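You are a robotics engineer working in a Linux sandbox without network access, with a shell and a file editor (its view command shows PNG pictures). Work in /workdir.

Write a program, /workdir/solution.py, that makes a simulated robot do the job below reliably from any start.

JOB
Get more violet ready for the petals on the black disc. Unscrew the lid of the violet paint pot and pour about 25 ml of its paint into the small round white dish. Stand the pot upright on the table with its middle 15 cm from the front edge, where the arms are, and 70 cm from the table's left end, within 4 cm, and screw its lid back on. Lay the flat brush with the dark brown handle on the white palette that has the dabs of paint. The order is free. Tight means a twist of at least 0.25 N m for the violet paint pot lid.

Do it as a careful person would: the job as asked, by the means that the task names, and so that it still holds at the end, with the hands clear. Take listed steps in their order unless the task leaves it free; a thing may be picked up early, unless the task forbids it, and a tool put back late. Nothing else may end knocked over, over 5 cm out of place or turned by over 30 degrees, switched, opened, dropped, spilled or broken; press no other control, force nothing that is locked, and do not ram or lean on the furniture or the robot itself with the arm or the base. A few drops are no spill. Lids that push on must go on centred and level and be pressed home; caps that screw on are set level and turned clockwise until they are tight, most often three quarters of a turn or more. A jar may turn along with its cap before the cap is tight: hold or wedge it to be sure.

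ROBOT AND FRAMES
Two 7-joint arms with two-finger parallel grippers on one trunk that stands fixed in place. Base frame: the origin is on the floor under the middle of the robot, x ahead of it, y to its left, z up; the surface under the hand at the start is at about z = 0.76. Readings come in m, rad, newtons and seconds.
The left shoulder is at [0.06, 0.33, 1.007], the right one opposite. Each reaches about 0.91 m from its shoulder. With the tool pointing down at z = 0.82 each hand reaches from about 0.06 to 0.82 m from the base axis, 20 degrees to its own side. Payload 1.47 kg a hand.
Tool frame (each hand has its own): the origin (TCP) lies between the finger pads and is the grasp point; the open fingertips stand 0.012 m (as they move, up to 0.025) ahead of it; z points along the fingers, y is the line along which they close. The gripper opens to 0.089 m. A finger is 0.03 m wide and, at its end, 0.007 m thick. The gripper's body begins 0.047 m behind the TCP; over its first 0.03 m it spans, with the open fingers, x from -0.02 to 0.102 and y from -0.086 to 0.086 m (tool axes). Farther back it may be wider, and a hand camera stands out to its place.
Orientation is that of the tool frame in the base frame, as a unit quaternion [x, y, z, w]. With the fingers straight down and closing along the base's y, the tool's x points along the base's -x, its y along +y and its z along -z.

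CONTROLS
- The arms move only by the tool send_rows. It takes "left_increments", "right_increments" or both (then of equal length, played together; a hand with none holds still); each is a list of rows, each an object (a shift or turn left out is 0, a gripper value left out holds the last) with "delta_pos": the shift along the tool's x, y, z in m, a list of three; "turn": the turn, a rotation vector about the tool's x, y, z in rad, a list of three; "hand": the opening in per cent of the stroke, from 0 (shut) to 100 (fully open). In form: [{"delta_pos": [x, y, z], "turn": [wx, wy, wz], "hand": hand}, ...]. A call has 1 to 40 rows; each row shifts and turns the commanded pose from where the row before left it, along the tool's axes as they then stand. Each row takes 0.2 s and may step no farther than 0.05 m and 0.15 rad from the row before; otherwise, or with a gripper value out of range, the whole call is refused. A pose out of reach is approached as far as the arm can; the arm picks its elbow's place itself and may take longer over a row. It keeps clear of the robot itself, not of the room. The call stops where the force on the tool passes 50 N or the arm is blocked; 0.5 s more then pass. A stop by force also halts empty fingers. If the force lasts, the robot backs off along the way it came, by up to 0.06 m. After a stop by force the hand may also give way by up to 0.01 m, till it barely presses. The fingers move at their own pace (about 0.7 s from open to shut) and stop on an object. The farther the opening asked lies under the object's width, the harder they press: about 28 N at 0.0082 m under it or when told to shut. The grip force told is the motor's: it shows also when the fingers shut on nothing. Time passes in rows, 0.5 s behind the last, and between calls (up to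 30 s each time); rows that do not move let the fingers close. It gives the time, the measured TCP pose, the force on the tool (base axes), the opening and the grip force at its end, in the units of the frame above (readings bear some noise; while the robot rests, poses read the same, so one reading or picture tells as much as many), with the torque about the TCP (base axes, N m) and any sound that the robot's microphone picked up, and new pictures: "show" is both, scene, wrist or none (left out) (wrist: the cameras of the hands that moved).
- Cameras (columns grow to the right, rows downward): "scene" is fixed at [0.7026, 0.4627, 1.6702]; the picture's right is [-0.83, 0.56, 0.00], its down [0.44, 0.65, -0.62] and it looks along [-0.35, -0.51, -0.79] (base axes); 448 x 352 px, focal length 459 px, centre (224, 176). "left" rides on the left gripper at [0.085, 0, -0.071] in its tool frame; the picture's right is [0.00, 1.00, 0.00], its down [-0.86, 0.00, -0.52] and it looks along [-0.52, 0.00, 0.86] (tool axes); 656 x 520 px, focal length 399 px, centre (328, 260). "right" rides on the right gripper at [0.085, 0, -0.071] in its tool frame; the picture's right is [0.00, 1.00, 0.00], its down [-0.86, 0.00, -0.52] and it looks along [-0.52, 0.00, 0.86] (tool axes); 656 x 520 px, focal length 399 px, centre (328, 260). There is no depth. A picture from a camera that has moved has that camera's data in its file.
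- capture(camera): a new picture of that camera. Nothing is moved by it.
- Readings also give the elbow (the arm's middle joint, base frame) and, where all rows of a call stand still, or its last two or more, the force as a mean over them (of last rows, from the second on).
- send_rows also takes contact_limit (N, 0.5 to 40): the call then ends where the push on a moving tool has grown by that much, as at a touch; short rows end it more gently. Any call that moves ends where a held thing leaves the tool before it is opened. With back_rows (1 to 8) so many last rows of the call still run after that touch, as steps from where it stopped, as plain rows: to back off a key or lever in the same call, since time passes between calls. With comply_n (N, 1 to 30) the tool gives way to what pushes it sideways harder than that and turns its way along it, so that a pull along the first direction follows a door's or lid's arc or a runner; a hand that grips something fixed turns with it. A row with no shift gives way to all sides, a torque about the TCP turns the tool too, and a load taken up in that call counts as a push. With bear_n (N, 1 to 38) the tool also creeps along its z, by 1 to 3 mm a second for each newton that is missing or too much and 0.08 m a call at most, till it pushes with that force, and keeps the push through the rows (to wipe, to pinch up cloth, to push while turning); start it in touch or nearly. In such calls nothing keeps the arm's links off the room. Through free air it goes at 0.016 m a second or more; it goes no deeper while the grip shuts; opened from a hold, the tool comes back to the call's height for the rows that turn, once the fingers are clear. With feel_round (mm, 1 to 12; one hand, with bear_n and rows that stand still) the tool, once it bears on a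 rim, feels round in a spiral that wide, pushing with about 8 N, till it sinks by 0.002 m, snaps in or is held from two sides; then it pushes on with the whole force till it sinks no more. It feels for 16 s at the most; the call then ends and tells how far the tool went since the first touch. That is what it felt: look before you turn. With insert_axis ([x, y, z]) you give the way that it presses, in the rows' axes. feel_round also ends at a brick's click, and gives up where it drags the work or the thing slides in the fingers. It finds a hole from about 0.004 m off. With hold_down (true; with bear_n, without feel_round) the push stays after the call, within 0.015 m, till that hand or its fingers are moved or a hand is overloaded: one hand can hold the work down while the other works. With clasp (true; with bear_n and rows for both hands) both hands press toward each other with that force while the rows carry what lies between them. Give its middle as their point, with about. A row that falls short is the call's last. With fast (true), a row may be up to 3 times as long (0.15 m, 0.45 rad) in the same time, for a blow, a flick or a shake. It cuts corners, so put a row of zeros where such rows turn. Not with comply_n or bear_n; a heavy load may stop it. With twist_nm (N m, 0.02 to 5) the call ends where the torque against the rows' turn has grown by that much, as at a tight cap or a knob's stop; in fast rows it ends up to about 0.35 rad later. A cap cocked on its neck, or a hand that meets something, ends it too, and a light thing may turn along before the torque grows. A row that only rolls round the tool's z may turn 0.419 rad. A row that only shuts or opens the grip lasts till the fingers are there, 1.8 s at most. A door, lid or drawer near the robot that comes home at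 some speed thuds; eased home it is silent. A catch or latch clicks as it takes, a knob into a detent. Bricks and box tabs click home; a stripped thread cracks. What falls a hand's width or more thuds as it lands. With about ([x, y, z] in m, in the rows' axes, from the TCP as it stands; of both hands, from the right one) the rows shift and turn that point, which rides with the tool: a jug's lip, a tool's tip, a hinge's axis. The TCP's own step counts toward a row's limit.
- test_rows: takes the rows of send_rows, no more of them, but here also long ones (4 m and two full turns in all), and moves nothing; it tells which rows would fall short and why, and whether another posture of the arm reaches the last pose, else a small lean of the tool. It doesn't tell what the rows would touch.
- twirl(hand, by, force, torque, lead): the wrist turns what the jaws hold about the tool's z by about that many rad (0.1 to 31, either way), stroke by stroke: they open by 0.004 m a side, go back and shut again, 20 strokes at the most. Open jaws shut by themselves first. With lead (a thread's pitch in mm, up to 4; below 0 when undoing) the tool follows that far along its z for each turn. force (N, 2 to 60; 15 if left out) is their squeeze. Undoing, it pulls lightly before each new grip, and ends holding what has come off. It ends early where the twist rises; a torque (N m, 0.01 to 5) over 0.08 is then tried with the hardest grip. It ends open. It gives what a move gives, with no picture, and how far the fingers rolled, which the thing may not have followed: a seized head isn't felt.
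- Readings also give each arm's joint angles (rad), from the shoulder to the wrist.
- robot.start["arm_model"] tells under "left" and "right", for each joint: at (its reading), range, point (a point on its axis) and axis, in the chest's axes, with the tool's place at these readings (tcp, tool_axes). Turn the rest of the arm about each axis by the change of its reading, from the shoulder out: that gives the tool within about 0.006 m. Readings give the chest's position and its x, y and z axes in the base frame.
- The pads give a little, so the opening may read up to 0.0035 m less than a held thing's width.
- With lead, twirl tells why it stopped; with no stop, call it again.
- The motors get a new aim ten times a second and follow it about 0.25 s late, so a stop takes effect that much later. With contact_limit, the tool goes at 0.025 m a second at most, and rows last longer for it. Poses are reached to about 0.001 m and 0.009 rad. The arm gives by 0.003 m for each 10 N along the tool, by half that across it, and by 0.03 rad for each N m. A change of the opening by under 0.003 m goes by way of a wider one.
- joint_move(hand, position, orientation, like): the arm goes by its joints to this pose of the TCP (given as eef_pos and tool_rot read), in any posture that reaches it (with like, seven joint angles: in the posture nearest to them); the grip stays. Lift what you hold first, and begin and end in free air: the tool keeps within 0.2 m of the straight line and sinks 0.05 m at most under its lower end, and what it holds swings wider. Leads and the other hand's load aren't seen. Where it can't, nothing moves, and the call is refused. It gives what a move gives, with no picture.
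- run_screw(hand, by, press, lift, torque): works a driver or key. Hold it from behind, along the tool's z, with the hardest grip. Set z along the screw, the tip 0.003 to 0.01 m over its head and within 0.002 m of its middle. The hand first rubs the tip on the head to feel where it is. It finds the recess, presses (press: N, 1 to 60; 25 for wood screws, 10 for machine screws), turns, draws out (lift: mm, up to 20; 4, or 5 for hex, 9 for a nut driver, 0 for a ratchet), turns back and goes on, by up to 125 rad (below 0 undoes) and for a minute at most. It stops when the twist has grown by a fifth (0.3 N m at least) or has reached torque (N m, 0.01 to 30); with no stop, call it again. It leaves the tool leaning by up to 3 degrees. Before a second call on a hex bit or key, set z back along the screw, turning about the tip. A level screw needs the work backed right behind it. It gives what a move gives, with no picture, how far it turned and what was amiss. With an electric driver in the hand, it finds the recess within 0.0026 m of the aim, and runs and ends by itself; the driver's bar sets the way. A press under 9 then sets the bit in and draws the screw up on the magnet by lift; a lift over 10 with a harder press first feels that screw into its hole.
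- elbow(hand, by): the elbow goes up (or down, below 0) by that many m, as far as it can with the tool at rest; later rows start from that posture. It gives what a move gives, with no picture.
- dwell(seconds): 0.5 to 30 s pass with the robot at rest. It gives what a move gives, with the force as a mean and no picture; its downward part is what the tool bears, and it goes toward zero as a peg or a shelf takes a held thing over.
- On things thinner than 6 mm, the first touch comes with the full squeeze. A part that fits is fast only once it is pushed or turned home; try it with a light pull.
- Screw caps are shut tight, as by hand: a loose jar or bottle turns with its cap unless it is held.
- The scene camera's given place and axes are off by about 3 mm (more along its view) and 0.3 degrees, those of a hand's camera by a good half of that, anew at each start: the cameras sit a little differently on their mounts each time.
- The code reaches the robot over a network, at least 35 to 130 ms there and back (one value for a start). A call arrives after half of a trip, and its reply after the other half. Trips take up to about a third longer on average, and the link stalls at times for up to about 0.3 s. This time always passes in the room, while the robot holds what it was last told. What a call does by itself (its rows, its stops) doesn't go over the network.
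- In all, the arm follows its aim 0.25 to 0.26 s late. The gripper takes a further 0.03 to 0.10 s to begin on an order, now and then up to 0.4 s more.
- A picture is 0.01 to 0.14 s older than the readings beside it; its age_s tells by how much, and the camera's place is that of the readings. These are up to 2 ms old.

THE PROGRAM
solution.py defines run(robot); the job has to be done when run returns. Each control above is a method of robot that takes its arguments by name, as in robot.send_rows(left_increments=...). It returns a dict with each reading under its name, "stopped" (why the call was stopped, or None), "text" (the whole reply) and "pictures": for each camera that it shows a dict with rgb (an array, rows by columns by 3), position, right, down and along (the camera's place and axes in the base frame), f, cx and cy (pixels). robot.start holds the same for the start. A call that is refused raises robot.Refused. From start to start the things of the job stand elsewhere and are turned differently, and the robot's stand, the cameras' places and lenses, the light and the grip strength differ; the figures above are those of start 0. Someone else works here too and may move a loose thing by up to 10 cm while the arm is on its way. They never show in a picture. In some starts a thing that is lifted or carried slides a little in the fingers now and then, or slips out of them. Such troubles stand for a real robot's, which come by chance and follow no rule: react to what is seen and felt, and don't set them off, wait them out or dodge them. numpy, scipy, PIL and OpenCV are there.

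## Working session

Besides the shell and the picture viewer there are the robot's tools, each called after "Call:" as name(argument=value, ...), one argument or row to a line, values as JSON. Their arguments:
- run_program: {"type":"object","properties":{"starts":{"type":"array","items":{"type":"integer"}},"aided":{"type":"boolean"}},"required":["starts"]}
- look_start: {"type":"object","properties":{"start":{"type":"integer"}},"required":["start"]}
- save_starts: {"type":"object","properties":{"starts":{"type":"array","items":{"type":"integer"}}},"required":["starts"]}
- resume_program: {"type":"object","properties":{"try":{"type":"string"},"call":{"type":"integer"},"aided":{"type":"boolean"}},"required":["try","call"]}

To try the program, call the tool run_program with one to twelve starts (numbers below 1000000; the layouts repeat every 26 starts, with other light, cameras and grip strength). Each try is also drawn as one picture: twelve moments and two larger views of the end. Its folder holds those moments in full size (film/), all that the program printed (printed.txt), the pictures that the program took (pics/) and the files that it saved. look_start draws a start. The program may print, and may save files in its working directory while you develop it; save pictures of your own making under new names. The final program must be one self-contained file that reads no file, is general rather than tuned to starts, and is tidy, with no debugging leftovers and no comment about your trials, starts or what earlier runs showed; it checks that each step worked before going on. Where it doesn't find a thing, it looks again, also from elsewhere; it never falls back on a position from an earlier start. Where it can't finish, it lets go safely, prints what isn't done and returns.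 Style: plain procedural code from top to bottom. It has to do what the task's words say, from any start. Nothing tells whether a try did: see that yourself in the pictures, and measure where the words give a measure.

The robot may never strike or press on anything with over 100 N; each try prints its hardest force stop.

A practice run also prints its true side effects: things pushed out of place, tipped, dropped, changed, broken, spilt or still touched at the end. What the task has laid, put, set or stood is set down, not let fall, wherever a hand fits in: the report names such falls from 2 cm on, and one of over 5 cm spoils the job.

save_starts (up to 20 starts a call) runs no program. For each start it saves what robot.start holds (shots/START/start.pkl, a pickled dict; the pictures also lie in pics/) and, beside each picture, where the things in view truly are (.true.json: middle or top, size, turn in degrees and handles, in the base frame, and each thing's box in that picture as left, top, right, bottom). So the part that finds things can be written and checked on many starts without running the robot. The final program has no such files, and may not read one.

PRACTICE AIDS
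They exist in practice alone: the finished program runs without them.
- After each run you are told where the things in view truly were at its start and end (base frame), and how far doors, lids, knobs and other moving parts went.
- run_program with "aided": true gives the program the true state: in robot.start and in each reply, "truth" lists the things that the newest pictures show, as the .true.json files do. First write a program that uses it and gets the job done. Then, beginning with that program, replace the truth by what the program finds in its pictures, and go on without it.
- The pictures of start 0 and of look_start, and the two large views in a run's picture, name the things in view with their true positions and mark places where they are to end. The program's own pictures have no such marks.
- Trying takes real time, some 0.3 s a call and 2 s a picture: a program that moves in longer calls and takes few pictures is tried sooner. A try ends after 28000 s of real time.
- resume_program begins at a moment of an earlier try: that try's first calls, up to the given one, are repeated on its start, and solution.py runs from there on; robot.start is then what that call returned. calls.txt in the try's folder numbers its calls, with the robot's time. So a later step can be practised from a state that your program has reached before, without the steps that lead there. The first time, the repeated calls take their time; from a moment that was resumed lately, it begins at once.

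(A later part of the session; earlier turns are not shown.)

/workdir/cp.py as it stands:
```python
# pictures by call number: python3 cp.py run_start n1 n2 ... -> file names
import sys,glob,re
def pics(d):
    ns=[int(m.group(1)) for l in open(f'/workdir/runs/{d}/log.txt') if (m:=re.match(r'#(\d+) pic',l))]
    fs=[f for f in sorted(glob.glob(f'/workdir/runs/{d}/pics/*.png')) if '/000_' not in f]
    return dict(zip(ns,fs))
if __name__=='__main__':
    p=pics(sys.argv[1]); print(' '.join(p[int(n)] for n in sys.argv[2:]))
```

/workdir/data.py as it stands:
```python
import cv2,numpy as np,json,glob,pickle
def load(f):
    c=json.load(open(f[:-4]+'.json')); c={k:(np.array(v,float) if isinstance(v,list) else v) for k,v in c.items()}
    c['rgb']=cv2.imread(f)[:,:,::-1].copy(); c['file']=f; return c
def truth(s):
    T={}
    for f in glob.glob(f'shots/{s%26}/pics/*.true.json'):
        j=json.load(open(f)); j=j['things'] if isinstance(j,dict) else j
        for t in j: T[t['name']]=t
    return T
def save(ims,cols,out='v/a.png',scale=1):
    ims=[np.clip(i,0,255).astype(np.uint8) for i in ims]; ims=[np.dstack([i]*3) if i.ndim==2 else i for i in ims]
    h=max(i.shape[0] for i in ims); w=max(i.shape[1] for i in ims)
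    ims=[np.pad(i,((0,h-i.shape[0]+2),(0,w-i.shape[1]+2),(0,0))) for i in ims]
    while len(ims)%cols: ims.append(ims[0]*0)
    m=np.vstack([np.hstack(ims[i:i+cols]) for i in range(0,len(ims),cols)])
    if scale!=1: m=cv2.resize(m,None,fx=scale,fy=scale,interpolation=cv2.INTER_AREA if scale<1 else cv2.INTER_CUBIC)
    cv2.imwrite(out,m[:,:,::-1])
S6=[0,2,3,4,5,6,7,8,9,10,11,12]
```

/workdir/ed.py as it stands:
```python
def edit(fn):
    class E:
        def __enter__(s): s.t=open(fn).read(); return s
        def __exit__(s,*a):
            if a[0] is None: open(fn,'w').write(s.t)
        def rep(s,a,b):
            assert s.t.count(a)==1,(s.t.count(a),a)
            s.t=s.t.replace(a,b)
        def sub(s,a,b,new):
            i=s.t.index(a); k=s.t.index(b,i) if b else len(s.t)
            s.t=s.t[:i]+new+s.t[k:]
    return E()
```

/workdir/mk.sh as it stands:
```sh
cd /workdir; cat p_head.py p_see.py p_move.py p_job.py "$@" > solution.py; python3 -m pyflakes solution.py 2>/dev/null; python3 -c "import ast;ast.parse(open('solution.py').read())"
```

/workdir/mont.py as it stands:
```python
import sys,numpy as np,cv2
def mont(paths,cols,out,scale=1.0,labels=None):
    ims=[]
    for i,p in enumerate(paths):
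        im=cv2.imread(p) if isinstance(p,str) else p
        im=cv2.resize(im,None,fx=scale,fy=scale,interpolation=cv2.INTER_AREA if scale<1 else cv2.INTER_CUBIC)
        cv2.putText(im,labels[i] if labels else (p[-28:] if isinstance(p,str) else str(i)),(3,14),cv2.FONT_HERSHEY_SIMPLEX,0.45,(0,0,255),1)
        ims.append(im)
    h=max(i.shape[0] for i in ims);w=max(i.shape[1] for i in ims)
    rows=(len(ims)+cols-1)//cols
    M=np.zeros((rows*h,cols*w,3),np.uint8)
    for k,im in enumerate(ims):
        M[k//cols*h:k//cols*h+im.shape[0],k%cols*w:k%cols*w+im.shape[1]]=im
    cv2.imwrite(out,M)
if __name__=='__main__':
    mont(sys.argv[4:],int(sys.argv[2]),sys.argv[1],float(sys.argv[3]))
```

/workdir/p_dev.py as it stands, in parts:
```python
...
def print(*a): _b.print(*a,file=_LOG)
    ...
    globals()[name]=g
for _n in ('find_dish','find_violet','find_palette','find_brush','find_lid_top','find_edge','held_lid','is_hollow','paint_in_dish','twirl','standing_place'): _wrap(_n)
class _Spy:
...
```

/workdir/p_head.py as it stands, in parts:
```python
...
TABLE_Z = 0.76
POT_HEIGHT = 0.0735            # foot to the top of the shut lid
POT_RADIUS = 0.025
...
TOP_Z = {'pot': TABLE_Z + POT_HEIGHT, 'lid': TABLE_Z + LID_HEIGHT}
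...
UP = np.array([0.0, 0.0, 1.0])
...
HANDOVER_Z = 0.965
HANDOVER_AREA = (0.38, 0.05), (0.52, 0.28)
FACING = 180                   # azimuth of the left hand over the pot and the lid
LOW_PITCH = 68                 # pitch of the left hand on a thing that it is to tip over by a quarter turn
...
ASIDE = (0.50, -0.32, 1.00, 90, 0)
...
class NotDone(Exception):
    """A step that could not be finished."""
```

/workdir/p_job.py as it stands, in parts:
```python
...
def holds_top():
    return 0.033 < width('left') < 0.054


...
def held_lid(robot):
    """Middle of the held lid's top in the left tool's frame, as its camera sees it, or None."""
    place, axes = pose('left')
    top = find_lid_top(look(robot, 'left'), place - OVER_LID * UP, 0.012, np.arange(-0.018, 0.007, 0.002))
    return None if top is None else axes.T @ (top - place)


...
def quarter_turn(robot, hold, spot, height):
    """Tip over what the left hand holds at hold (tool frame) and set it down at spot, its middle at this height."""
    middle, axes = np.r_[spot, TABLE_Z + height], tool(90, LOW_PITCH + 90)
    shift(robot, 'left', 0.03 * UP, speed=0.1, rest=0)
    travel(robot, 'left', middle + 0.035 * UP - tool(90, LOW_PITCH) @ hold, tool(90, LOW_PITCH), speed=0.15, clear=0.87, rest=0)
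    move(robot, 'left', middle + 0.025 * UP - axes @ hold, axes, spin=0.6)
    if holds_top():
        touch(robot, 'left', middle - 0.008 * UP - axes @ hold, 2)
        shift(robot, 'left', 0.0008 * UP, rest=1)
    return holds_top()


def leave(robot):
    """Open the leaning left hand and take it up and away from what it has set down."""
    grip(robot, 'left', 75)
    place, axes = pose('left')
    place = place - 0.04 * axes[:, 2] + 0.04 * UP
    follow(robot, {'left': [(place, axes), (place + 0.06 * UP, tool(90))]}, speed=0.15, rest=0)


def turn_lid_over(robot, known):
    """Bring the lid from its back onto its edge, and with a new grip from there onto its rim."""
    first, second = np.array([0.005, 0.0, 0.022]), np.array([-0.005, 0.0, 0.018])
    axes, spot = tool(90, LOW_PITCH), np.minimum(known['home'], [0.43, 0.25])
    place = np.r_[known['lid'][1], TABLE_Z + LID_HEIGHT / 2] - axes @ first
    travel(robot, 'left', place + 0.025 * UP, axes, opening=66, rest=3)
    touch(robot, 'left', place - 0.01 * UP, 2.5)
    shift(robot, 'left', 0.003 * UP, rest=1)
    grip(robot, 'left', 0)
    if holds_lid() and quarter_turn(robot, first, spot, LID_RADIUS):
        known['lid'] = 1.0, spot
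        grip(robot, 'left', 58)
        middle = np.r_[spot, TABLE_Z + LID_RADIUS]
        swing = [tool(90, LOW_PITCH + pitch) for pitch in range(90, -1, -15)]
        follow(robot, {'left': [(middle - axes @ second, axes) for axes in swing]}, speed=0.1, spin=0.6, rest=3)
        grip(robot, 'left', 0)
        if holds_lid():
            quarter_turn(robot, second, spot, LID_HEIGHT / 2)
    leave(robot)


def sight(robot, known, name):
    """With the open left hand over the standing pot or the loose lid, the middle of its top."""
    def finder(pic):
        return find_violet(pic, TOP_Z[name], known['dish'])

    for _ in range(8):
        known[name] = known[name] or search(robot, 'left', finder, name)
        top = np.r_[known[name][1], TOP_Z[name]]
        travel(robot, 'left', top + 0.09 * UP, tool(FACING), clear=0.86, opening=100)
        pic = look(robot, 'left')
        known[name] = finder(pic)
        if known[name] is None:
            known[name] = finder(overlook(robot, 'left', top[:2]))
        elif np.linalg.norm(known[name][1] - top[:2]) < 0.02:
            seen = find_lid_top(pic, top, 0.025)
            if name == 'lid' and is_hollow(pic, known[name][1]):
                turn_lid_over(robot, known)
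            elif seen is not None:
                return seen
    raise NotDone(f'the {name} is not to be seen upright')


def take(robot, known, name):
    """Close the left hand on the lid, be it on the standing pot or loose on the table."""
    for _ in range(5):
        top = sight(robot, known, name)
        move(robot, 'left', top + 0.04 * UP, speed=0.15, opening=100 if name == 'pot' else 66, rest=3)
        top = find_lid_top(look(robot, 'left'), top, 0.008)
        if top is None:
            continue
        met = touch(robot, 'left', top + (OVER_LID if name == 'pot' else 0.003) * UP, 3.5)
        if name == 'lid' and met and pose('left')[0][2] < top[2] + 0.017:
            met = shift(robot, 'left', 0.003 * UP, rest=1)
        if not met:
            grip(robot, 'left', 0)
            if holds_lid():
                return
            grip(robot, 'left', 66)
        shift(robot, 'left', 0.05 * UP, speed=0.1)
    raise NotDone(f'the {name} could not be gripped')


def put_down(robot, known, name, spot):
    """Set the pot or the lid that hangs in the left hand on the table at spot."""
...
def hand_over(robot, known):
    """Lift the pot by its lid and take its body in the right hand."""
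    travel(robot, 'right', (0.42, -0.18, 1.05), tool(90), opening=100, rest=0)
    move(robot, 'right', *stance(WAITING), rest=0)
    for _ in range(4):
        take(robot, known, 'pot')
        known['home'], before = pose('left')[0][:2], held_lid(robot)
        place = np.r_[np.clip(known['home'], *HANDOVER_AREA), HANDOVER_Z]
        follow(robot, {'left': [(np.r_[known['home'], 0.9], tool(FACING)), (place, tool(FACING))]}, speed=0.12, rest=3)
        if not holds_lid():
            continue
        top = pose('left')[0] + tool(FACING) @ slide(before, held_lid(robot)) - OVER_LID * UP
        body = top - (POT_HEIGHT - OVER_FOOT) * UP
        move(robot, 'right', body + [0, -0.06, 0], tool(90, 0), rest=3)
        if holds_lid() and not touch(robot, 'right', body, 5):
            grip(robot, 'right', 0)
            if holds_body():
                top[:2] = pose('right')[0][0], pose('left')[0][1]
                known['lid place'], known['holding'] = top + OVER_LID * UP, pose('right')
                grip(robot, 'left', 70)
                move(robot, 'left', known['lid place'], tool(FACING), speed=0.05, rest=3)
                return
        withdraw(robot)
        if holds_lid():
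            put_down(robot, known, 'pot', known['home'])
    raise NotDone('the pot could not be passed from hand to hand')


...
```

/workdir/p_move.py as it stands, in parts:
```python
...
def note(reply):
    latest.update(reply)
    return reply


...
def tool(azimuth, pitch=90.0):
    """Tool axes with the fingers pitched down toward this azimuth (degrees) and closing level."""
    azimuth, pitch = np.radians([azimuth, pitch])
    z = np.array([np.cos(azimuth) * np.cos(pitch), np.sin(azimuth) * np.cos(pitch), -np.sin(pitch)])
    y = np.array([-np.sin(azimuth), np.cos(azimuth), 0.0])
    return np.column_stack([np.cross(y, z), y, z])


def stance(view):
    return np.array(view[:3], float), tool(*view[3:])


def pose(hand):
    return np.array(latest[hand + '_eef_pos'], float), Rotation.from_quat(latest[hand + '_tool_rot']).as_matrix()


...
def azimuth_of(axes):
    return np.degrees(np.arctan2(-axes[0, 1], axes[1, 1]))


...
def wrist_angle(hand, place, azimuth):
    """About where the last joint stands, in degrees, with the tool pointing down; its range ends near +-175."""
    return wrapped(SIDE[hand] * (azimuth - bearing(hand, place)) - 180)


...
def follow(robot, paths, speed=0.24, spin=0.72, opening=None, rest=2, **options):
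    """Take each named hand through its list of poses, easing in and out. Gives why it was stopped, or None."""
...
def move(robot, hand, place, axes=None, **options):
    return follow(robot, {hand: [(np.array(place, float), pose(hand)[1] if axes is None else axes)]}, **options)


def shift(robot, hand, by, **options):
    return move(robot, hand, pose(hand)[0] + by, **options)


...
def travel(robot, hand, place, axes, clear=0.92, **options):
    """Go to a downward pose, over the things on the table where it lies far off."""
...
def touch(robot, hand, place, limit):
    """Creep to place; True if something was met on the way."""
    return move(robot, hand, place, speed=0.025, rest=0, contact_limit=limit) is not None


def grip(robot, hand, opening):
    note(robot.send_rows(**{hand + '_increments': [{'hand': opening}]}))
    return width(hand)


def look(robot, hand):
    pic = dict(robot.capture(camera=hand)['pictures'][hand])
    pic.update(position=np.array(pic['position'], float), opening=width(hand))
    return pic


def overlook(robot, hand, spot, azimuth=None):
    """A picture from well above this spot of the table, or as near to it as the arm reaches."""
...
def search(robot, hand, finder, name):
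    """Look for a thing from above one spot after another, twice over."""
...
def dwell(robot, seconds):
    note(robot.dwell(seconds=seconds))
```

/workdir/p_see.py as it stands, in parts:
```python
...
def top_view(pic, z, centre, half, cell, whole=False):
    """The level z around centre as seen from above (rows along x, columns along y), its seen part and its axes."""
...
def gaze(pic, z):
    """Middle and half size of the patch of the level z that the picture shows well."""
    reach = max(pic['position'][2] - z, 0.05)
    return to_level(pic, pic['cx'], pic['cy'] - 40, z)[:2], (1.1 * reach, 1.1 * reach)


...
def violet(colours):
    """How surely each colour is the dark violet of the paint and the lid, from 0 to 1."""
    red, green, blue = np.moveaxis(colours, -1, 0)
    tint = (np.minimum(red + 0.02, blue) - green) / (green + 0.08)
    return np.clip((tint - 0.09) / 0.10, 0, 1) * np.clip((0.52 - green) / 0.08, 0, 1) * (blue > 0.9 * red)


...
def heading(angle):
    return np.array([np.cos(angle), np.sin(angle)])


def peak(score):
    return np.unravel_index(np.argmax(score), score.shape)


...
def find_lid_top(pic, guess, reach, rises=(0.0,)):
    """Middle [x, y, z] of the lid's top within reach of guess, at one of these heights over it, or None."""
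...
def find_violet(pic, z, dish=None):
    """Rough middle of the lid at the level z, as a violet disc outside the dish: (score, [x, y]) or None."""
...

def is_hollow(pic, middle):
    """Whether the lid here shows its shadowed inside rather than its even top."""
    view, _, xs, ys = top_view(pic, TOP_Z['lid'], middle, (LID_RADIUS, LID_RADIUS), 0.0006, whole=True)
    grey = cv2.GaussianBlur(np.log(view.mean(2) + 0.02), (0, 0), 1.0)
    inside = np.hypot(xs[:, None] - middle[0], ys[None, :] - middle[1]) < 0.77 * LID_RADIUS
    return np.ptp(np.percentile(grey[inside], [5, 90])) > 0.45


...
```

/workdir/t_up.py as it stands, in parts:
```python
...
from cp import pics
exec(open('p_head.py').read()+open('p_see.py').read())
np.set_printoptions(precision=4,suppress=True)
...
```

Call:
resume_program(
  try="010_start46",
  call=87,
)

```text
start 46: the program ran to its end; ended at 380 s after 68 calls; force stops 0; side effects: violet pot is still touched; picture: runs/011_start46/film.png
truly, at the start (base frame, m): violet paint pot middle [0.42, 0.2, 0.795], turned -90.0 degrees; mixing dish middle [0.236, 0.079, 0.774], turned -25.0 degrees; craft table top [0.588, 0.0, 0.76], turned -90.0 degrees; brown flat brush middle [0.69, -0.042, 0.765], turned 121.0 degrees; paint palette middle [0.594, -0.197, 0.765], turned -89.0 degrees; violet paint pot lid middle [0.42, 0.2, 0.827], turned -90.0 degrees; turntable plate middle [0.6, 0.33, 0.801], turned to -0.0 degrees (shut 0.0, open 360.0); painting turntable middle [0.6, 0.33, 0.776], turned -90.0 degrees; half-painted disc middle [0.646, -0.019, 0.761], turned 12.0 degrees; yellow wide brush middle [0.56, 0.459, 0.765], turned 3.0 degrees; brown flat brush bristles middle [0.645, 0.032, 0.766],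 turned to 0.2 degrees (shut 0.0, open 65.0); bouquet disc middle [0.69, 0.135, 0.761], turned -90.0 degrees
truly, at the end (base frame, m): violet paint pot middle [0.46, -0.14, 0.935], turned -84.0 degrees; mixing dish middle [0.236, 0.079, 0.774], turned -25.0 degrees; craft table top [0.588, 0.0, 0.76], turned -90.0 degrees; brown flat brush middle [0.607, -0.209, 0.766], turned 0.0 degrees; paint palette middle [0.594, -0.197, 0.765], turned -89.0 degrees; violet paint pot lid middle [0.42, 0.202, 0.766], turned -129.0 degrees; turntable plate middle [0.6, 0.33, 0.801], turned to -0.0 degrees (shut 0.0, open 360.0); half-painted disc middle [0.646, -0.019, 0.761], turned 12.0 degrees; bouquet disc middle [0.69, 0.135, 0.761], turned -90.0 degrees; paint rag middle [0.537, -0.416, 0.761], its own corners [[0.456, -0.349, 0.761], [0.475, -0.496, 0.763], [0.617, -0.482, 0.767], [0.604, -0.336, 0.762]], 100% lying open; rinse jar middle [0.67, -0.365, 0.805], turned -90.0 degrees; blue round brush middle [0.805, -0.119, 0.764], turned -87.0 degrees; red liner brush middle [0.8, 0.068, 0.763], turned 86.0 degrees
truly, parts that move: turntable plate turns from 0 (shut) to 360 (open) degrees: -0 at the start, -0 to -0 on the way, -0 at the end; brown flat brush bristles turns from 0 (shut) to 65 (open) degrees: 0.2 at the start, 0.2 to 0.2 on the way, 0.2 at the end
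```

```bash
cd /workdir; grep -v ' pic ' runs/011_start46/log.txt | sed 's/stopped in row \([0-9]*\) (left hand): the force on the tool changed.*/TOUCH/' | cut -c1-140 | head -48; echo ...; grep 'is_hollow\|TOP' runs/011_start46/log.txt; grep -c '!!' runs/011_start46/log.txt
```

```text
#1 [236|1172] travel<sight L[0.4225, 0.2011, 0.8631] az-180 q4 2.51 q7 0.31 w0.0888 F1
  find_violet -> (1.0000 [0.4504 0.2162])
#3 [237|1176] travel<sight L[0.4498, 0.2163, 0.8642] az180 q4 2.42 q7 0.28 w0.0888 F0
  find_violet -> (1.0000 [0.4519 0.2161])
  find_lid_top -> None
  is_hollow -> True
#5 [242|1190] travel<turn_lid_over L[0.4524, 0.2121, 0.8132] az90 q4 2.30 q7 -0.75 w0.0589 F1
#6 [245|1196] touch<turn_lid_over L[0.4522, 0.212, 0.7854] az90 q4 2.31 q7 -0.69 w0.0589 F1 !! TOUCH
#7 [246|1197] shift<turn_lid_over L[0.452, 0.212, 0.788] az90 q4 2.31 q7 -0.70 w0.0589 F0
#8 [247|1201] grip<turn_lid_over L[0.4522, 0.2119, 0.7882] az90 q4 2.31 q7 -0.70 w0.0432 F1
#9 [248|1204] shift<quarter_turn L[0.4521, 0.2117, 0.8178] az90 q4 2.30 q7 -0.76 w0.0432 F1
#10 [249|1207] shift<travel L[0.4515, 0.2122, 0.8701] az90 q4 2.27 q7 -0.85 w0.0432 F1
#11 [251|1211] travel<quarter_turn L[0.4197, 0.1968, 0.839] az90 q4 2.36 q7 -0.75 w0.0432 F0
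#12 [256|1225] quarter_turn<turn_lid_over L[0.4204, 0.2228, 0.81] az90 q4 2.41 q7 -2.79 w0.0432 F1
#13 [258|1231] touch<quarter_turn L[0.4192, 0.2226, 0.7857] az90 q4 2.39 q7 -2.85 w0.0432 F1 !! TOUCH
#14 [259|1233] shift<quarter_turn L[0.4192, 0.2226, 0.7867] az90 q4 2.39 q7 -2.84 w0.0432 F1
#15 [260|1235] grip<turn_lid_over L[0.4192, 0.2226, 0.7867] az90 q4 2.39 q7 -2.84 w0.0512 F0
#16 [265|1250] turn_lid_over<sight L[0.4204, 0.1889, 0.7961] az91 q4 2.36 q7 -0.68 w0.0512 F1
#17 [267|1253] grip<turn_lid_over L[0.4204, 0.1889, 0.7961] az90 q4 2.36 q7 -0.68 w0.0434 F1
#18 [268|1256] shift<quarter_turn L[0.4202, 0.1894, 0.8266] az90 q4 2.35 q7 -0.73 w0.0434 F1
#19 [268|1258] travel<quarter_turn L[0.4198, 0.189, 0.8171] az90 q4 2.36 q7 -0.71 w0.0434 F1
#20 [273|1276] quarter_turn<turn_lid_over L[0.4197, 0.2162, 0.802] az90 q4 2.41 q7 -2.81 w0.0426 F1
#21 [276|1283] touch<quarter_turn L[0.4197, 0.216, 0.783] az90 q4 2.39 q7 -2.85 w0.0426 F2 !! TOUCH
#22 [276|1286] shift<quarter_turn L[0.4197, 0.216, 0.7839] az90 q4 2.39 q7 -2.85 w0.0426 F1
#23 [278|1288] grip<leave L[0.4197, 0.216, 0.7839] az90 q4 2.39 q7 -2.85 w0.0674 F0
#24 [281|1298] leave<turn_lid_over L[0.4199, 0.2527, 0.898] az90 q4 2.51 q7 -1.42 w0.0674 F1
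#25 [286|1308] travel<sight L[0.4199, 0.2011, 0.864] az180 q4 2.50 q7 0.27 w0.089 F1
  find_violet -> (1.0000 [0.4191 0.2025])
  find_lid_top -> [0.4186 0.2047 0.7735]
  is_hollow -> False
TOP [0.41857162 0.20470666 0.7735    ]
#27 [290|1321] travel<turn_lid_over L[0.4216, 0.2024, 0.8142] az90 q4 2.38 q7 -0.69 w0.0587 F1
#28 [293|1327] touch<turn_lid_over L[0.4209, 0.2029, 0.7854] az90 q4 2.39 q7 -0.61 w0.0587 F2 !! TOUCH
#29 [294|1329] shift<turn_lid_over L[0.4208, 0.2027, 0.7885] az90 q4 2.39 q7 -0.62 w0.0587 F1
#30 [295|1333] grip<turn_lid_over L[0.4208, 0.2027, 0.7885] az90 q4 2.39 q7 -0.62 w0.0427 F0
#31 [297|1336] shift<quarter_turn L[0.4213, 0.2033, 0.8185] az90 q4 2.38 q7 -0.70 w0.0427 F1
#32 [298|1339] travel<quarter_turn L[0.419, 0.1975, 0.8387] az90 q4 2.36 q7 -0.75 w0.0427 F1
#33 [302|1356] quarter_turn<turn_lid_over L[0.4196, 0.2227, 0.81] az90 q4 2.42 q7 -2.78 w0.0427 F1
#34 [305|1363] touch<quarter_turn L[0.4204, 0.2232, 0.7828] az90 q4 2.39 q7 -2.83 w0.0427 F1 !! TOUCH
#35 [306|1365] shift<quarter_turn L[0.4202, 0.223, 0.7828] az90 q4 2.39 q7 -2.83 w0.0427 F1
#36 [307|1368] grip<turn_lid_over L[0.4202, 0.2229, 0.7838] az90 q4 2.40 q7 -2.83 w0.0519 F1
#37 [312|1380] turn_lid_over L[0.4186, 0.1896, 0.7953] az90 q4 2.37 q7 -0.65 w0.0519 F0
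#38 [314|1383] grip<turn_lid_over L[0.4186, 0.1896, 0.7953] az90 q4 2.37 q7 -0.65 w0.0433 F1
#39 [315|1387] shift<quarter_turn L[0.4188, 0.1892, 0.8254] az90 q4 2.36 q7 -0.71 w0.0433 F1
#40 [316|1389] travel<quarter_turn L[0.4196, 0.1893, 0.8166] az90 q4 2.36 q7 -0.70 w0.0433 F1
#41 [320|1406] quarter_turn<turn_lid_over L[0.4198, 0.2159, 0.8027] az90 q4 2.42 q7 -2.80 w0.0433 F1
#42 [322|1411] touch<quarter_turn L[0.42, 0.2149, 0.7828] az90 q4 2.40 q7 -2.85 w0.0433 F1 !! TOUCH
#43 [324|1414] shift<quarter_turn L[0.4201, 0.2159, 0.7838] az90 q4 2.40 q7 -2.84 w0.0433 F1
...
  is_hollow -> True
  is_hollow -> False
TOP [0.41857162 0.20470666 0.7735    ]
  is_hollow -> True
  is_hollow -> False
TOP [0.41888272 0.20305475 0.7735    ]
9
```

```bash
cd /workdir; sed -n '/^#2[4-9] /p' runs/010_start46/log.txt | cut -c1-120; cat > p_exp.py <<'EOF'


def run(robot):
    note(robot.start)
    g = np.array([0, 0, 0.008]); spot = np.array([0.42, 0.2])
    axes = tool(90, 158)
    place = np.r_[spot, TABLE_Z + 0.0367] - axes @ g
    travel(robot, 'left', np.r_[spot + [0, 0.08], 0.93], tool(90), opening=100)
    move(robot, 'left', place + [0, 0.05, 0.05], axes)
    move(robot, 'left', place, speed=0.1)
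    grip(robot, 'left', 0)
    shift(robot, 'left', 0.05 * UP)
    move(robot, 'left', np.r_[spot, 0.85], tool(90, 68))
    for az, at in ((130, (0.42, 0.19)), (40, (0.45, 0.12)), (215, (0.36, 0.25)), (280, (0.54, 0.05))):
        axes = tool(az, 68)
        place = np.r_[at, TABLE_Z + 0.025] - axes @ g
        travel(robot, 'left', place + 0.02 * UP, axes, clear=0.85)
        touch(robot, 'left', place - 0.005 * UP, 2)
        grip(robot, 'left', 60)
        dwell(robot, 1)
        grip(robot, 'left', 100)
        shift(robot, 'left', 0.08 * UP)
        overlook(robot, 'left', np.array(at) + [0.03, -0.04])
        travel(robot, 'left', np.r_[np.array(at) + [0.02, 0.03], 0.92], tool(180))
        look(robot, 'left')
        travel(robot, 'left', np.r_[np.array(at) + [-0.04, 0.0], 0.95], tool(180, 106))
        r = robot.capture(camera='left')
        c = [t for t in r['truth'] if t['name'] == 'violet paint pot'][0]['centre']
        l = [t for t in r['truth'] if t['name'] == 'violet paint pot lid'][0]['centre']
        print('TRUE', c, l)
        d = np.array(c[:2]) - l[:2]
        axes = tool(np.degrees(np.arctan2(d[1], d[0])), 68)
        travel(robot, 'left', np.array(c) - axes @ g + 0.06 * UP, axes)
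        move(robot, 'left', np.array(c) - axes @ g, speed=0.1)
        grip(robot, 'left', 0)
        shift(robot, 'left', 0.04 * UP)
    quarter_turn(robot, g, spot, 0.0367)
    leave(robot)
EOF
sh mk.sh p_exp.py p_dev.py
```

```text
#24 [57|134] travel<overlook R[0.5547, -0.2293, 1.0902] az-136 q4 1.86 q7 -0.64 w0.0888 F1
#25 pic right
#26 [66|150] travel<hand_over R[0.4203, -0.1803, 1.0496] az90 q4 2.11 q7 2.02 w0.0888 F1
#27 [70|156] hand_over<attempt R[0.4605, -0.1402, 0.9301] az90 q4 2.33 q7 0.46 w0.0888 F1
#28 [77|167] travel<sight L[0.416, 0.1957, 0.9234] az-180 q4 2.43 q7 0.31 w0.0888 F1
#29 pic left
```

Call:
resume_program(
  try="010_start46",
  call=27,
  aided=true,
)

```text
start 46: the program ran to its end; ended at 230 s after 80 calls; force stops 0; side effects: none; picture: runs/012_start46/film.png
truly, at the start (base frame, m): violet paint pot middle [0.42, 0.2, 0.795], turned -90.0 degrees; mixing dish middle [0.236, 0.079, 0.774], turned -25.0 degrees; craft table top [0.588, 0.0, 0.76], turned -90.0 degrees; brown flat brush middle [0.69, -0.042, 0.765], turned 121.0 degrees; paint palette middle [0.594, -0.197, 0.765], turned -89.0 degrees; violet paint pot lid middle [0.42, 0.2, 0.827], turned -90.0 degrees; turntable plate middle [0.6, 0.33, 0.801], turned to -0.0 degrees (shut 0.0, open 360.0); painting turntable middle [0.6, 0.33, 0.776], turned -90.0 degrees; half-painted disc middle [0.646, -0.019, 0.761], turned 12.0 degrees; yellow wide brush middle [0.56, 0.459, 0.765], turned 3.0 degrees; brown flat brush bristles middle [0.645, 0.032, 0.766], turned to 0.2 degrees (shut 0.0, open 65.0); bouquet disc middle [0.69, 0.135, 0.761], turned -90.0 degrees
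truly, at the end (base frame, m): violet paint pot middle [0.42, 0.2, 0.795], turned -106.0 degrees; mixing dish middle [0.236, 0.079, 0.774], turned -25.0 degrees; craft table top [0.588, 0.0, 0.76], turned -90.0 degrees; brown flat brush middle [0.607, -0.209, 0.766], turned 0.0 degrees; paint palette middle [0.594, -0.197, 0.765], turned -89.0 degrees; violet paint pot lid middle [0.42, 0.2, 0.827], turned -106.0 degrees; turntable plate middle [0.6, 0.33, 0.801], turned to -0.0 degrees (shut 0.0, open 360.0); half-painted disc middle [0.646, -0.019, 0.761], turned 12.0 degrees; bouquet disc middle [0.69, 0.135, 0.761], turned -90.0 degrees; paint rag middle [0.537, -0.416, 0.761], its own corners [[0.456, -0.349, 0.761], [0.475, -0.496, 0.763], [0.617, -0.482, 0.767], [0.604, -0.336, 0.762]], 100% lying open; rinse jar middle [0.67, -0.365, 0.805], turned -90.0 degrees; blue round brush middle [0.805, -0.119, 0.764], turned -87.0 degrees; red liner brush middle [0.8, 0.068, 0.763], turned 86.0 degrees
truly, parts that move: turntable plate turns from 0 (shut) to 360 (open) degrees: -0 at the start, -0 to -0 on the way, -0 at the end; brown flat brush bristles turns from 0 (shut) to 65 (open) degrees: 0.2 at the start, 0.2 to 0.2 on the way, 0.2 at the end; yellow wide brush bristles turns from 0 (shut) to 65 (open) degrees: 0.3 at the start, 0.3 to 0.3 on the way, 0.3 at the end
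```

```bash
cd /workdir; grep 'TRUE\|!!' runs/012_start46/log.txt | grep -v 'force on the tool changed' | cut -c1-200; python3 mont.py v/a.png 4 0.5 $(ls runs/012_start46/pics/*_left.png | grep -v '/000_' | tail -12)
```

```text
TRUE [0.426, 0.196, 0.785] [0.446, 0.171, 0.785]
#22 [114|136] shift L[0.4282, 0.1934, 0.8334] az128 q4 2.18 q7 -0.38 w0.0 F1 !! stopped in row 4 (left hand): the held thing left the tool; the commanded pose is now the measured one
TRUE [0.405, 0.22, 0.785] [0.427, 0.196, 0.785]
TRUE [0.361, 0.249, 0.785] [0.387, 0.267, 0.785]
TRUE [0.539, 0.049, 0.785] [0.534, 0.08, 0.785]
```

View /workdir/v/a.png

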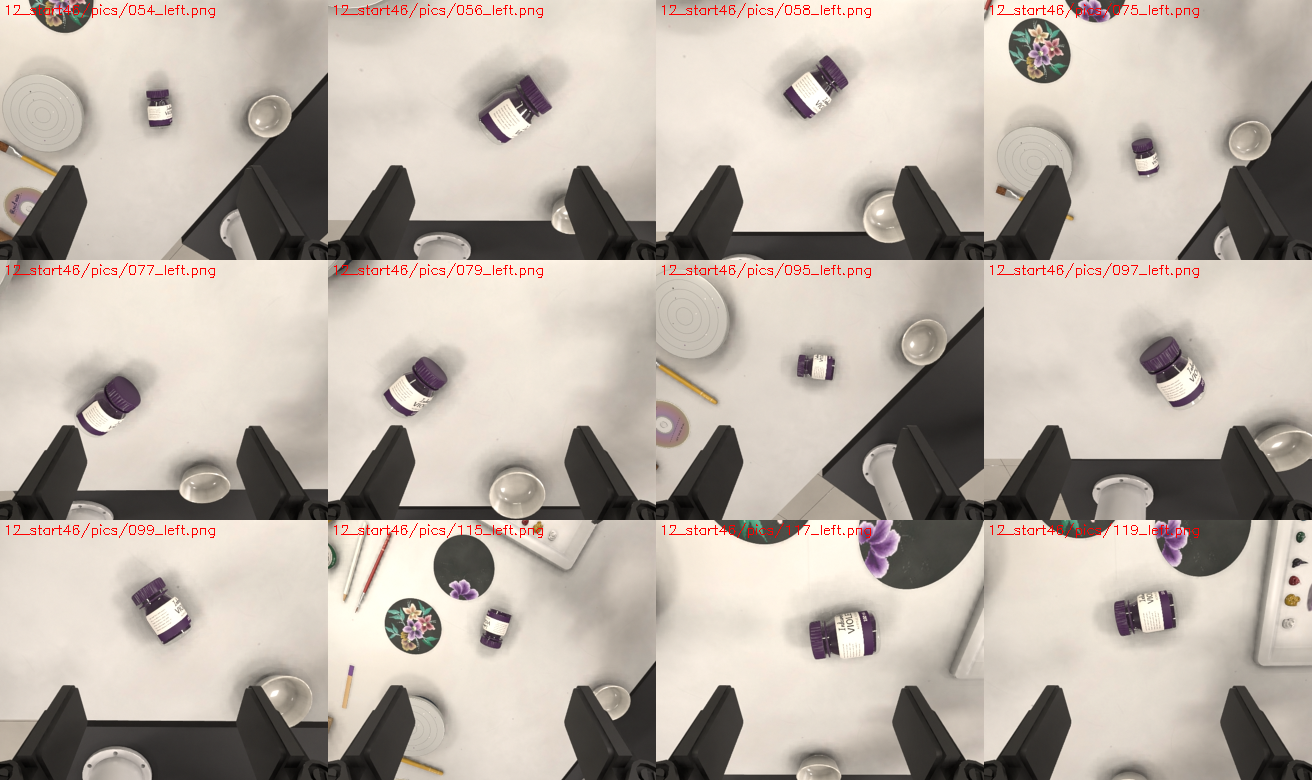

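```bash
cd /workdir; python3 - <<'EOF'
from ed import edit
with edit('p_see.py') as e:
    e.rep("def is_hollow(",'''def find_lying_pot(pic):
    """The pot on its side, by its violet lid, shoulder and foot: (score, middle, unit vector to its lid) or None."""
    cell, z = 0.0015, TABLE_Z + 1.3 * POT_RADIUS
    view, seen, xs, ys = top_view(pic, z, *gaze(pic, z), cell)
    mask = np.maximum(violet(view), view[..., 1] < 0.12) * seen
    size = int(0.06 / cell)
    i, j = np.mgrid[-size:size + 1, -size:size + 1] * cell
    # Zones of the pot: from and to along it, from and to out from its axis, and their weights.
    zones = [(0.024, 0.036, 0, 0.020, 0.35), (0.006, 0.022, 0, 0.015, 0.35), (-0.032, -0.026, 0, 0.020, 0.3),
             (0.018, 0.023, 0.019, 0.024, -0.1), (-0.036, 0.036, 0.026, 0.033, -0.6),
             (0.039, 0.046, 0, 0.022, -0.3), (-0.044, -0.037, 0, 0.022, -0.3)]
    best = None
    for angle in np.radians(np.arange(0, 360, 4)):
        u, v = i * np.cos(angle) + j * np.sin(angle), np.abs(j * np.cos(angle) - i * np.sin(angle))
        areas = [((u >= a) & (u <= b) & (v >= c) & (v <= d), weight) for a, b, c, d, weight in zones]
        score = cv2.filter2D(mask.astype(np.float32), -1, sum(area * weight / area.sum() for area, weight in areas))
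        at = peak(score)
        if best is None or score[at] > best[0]:
            best = float(score[at]), np.array([xs[at[0]], ys[at[1]]]), heading(angle)
    return best if best[0] > LYING else None


def is_hollow(''')
EOF
cat > t_ly.py <<'EOF'
import sys,re,glob,time
from data import *
from cp import pics
exec(open('p_head.py').read()+open('p_see.py').read())
LYING=0
np.set_printoptions(precision=0,suppress=True)
T=[([0.426,0.196],[0.446,0.171]),([0.405,0.22],[0.427,0.196]),([0.361,0.249],[0.387,0.267]),([0.539,0.049],[0.534,0.08])]
fs=[f for f in sorted(glob.glob('runs/012_start46/pics/*_left.png')) if '/000_' not in f][-12:]
for k,f in enumerate(fs):
    c=load(f); c['opening']=0.088; t0=time.process_time(); r=find_lying_pot(c); m,l=map(np.array,T[k//3]); d=(l-m)/np.linalg.norm(l-m)
    print(k,'%.2f'%r[0],(r[1]-m-0.0017*d)*1e3,'%.0f'%np.degrees(np.arctan2(d[0]*r[2][1]-d[1]*r[2][0],d@r[2])),'standing:',find_violet(c,TOP_Z['pot']),'%.1fs'%(time.process_time()-t0))
for d in ('010_start43','010_start56','010_start59'):
    out=[]
    for n,f in pics(d).items():
        if 'left' in f or n<8:
            c=load(f); c['opening']=0.088; r=find_lying_pot(c); out.append('%d:%.2f'%(n,r[0]))
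    print(d,' '.join(out))
EOF
python3 t_ly.py
```

```text
0 0.80 [1. 1.] -1 standing: None 1.9s
1 0.81 [-1.  2.] 3 standing: None 0.6s
2 0.81 [0. 1.] -1 standing: None 0.7s
3 0.78 [1. 0.] -1 standing: None 1.9s
4 0.64 [ 23. -27.] 175 standing: (0.9145008325576782, array([0., 0.])) 0.5s
5 0.72 [-1.  4.] -5 standing: None 0.7s
6 0.84 [ 3. -0.] 1 standing: None 1.9s
7 0.78 [-3. -1.] 1 standing: None 0.5s
8 0.89 [0. 2.] 1 standing: None 0.7s
9 0.81 [2. 3.] 1 standing: None 1.9s
10 0.89 [-1.  3.] -3 standing: None 0.5s
11 0.86 [-0.  4.] 1 standing: None 0.7s
010_start43 2:0.12 3:0.72 5:0.60 6:0.42 29:0.66 31:0.74 34:0.54 36:0.33 43:0.45 56:0.56 63:0.61 70:0.57 77:0.56 83:0.63 85:0.63 92:0.64 106:0.77
010_start56 2:0.16 3:0.63 5:0.60 6:0.41 29:0.65 31:0.81 34:0.55 36:0.56 43:0.45 56:0.63 63:0.63 70:0.63 77:0.64 84:0.63 90:0.63 92:0.61 99:0.64 113:0.75
010_start59 2:0.16 3:0.34 5:0.59 6:0.41 29:0.64 31:0.82 34:0.55 36:0.47 43:0.47 56:0.61 63:0.63 70:0.57 77:0.56 83:0.63 85:0.60 92:0.61 106:0.70
```

```bash
cd /workdir; python3 - <<'EOF'
from ed import edit
with edit('p_see.py') as e:
    e.rep("best[0] > LYING","best[0] > 0.69")
with edit('p_job.py') as e:
    e.rep("(place + 0.06 * UP, tool(90))]}","(place + 0.06 * UP, tool(azimuth_of(axes)))]}")
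    e.sub("def sight(","def take(",'''def raise_pot(robot, known):
    """Look from straight above whether the pot lies on its side, and if so stand it up."""
    travel(robot, 'left', np.r_[known['pot'][1] - [0.06, 0], 0.97], tool(FACING, 106))
    lying = find_lying_pot(look(robot, 'left'))
    if lying is None:
        return
    _, middle, to_lid = lying
    azimuth = np.degrees(np.arctan2(-to_lid[1], -to_lid[0]))
    wrist = wrist_angle('left', middle, azimuth)
    hold, axes = np.array([0.0, 0.0, 0.008]), tool(azimuth + np.clip(wrist, -155, 155) - wrist, LOW_PITCH)
    place, spot = np.r_[middle, TABLE_Z + POT_RADIUS] - axes @ hold, np.minimum(known.get('home', middle), TURNING_AREA)
    known['pot'] = 1.0, middle
    if not travel(robot, 'left', place + 0.05 * UP, axes, opening=100) and not touch(robot, 'left', place, 5):
        grip(robot, 'left', 0)
        if holds_top() and quarter_turn(robot, hold, spot, POT_HEIGHT / 2):
            known['pot'] = 1.0, spot
    leave(robot)


def sight(robot, known, name):
    """With the open left hand over the pot or the loose lid, set right way up, the middle of its top."""
    def finder(pic):
        return find_violet(pic, TOP_Z[name], known['dish']) or (find_lying_pot(pic) if name == 'pot' else None)

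    for _ in range(10):
        known[name] = known[name] or search(robot, 'left', finder, name)
        top = np.r_[known[name][1], TOP_Z[name]]
        if np.linalg.norm(pose('right')[0][:2] - top[:2]) < 0.2:
            move(robot, 'right', *stance(ASIDE), speed=0.18, spin=0.4, rest=0)
        travel(robot, 'left', top + 0.09 * UP, tool(FACING), clear=0.86, opening=100)
        pic = look(robot, 'left')
        known[name] = finder(pic)
        if known[name] is None:
            known[name] = finder(overlook(robot, 'left', top[:2]))
        elif np.linalg.norm(known[name][1] - top[:2]) < 0.025:
            seen = find_lid_top(pic, np.r_[known[name][1], top[2]], 0.012)
            if name == 'lid' and is_hollow(pic, known[name][1]):
                turn_lid_over(robot, known)
            elif seen is not None:
                known.setdefault('home', seen[:2])
                return seen
            elif name == 'pot':
                raise_pot(robot, known)
    raise NotDone(f'the {name} is not to be seen upright')


''')
    e.rep("np.minimum(known['home'], [0.43, 0.25])","np.minimum(known['home'], TURNING_AREA)")
    e.rep('''        known['home'], before = pose('left')[0][:2], held_lid(robot)
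        place = np.r_[np.clip(known['home'], *HANDOVER_AREA), HANDOVER_Z]
        follow(robot, {'left': [(np.r_[known['home'], 0.9], tool(FACING)), (place, tool(FACING))]}, speed=0.12, rest=3)''','''        stood, before = pose('left')[0][:2], held_lid(robot)
        path = np.r_[stood, 0.9], np.r_[np.clip(stood, *HANDOVER_AREA), HANDOVER_Z]
        follow(robot, {'left': [(place, tool(FACING)) for place in path]}, speed=0.12, rest=3)''')
    e.rep("            put_down(robot, known, 'pot', known['home'])\n    raise","            put_down(robot, known, 'pot', stood)\n    raise")
    e.rep("    if holds_top():\n        put_down(robot, known, 'pot', known['home'] if goal is None else goal)","    if holds_top():\n        put_down(robot, known, 'pot', known['home'] if goal is None else goal)")
with edit('p_head.py') as e:
    e.rep("FACING = 180 ","TURNING_AREA = 0.43, 0.25      # no farther out than this has the left hand room to tip things over\nFACING = 180 ")
with edit('p_dev.py') as e:
    e.rep("'is_hollow',","'is_hollow','find_lying_pot',")
EOF
sh mk.sh p_dev.py
```

```text
(no output)
```

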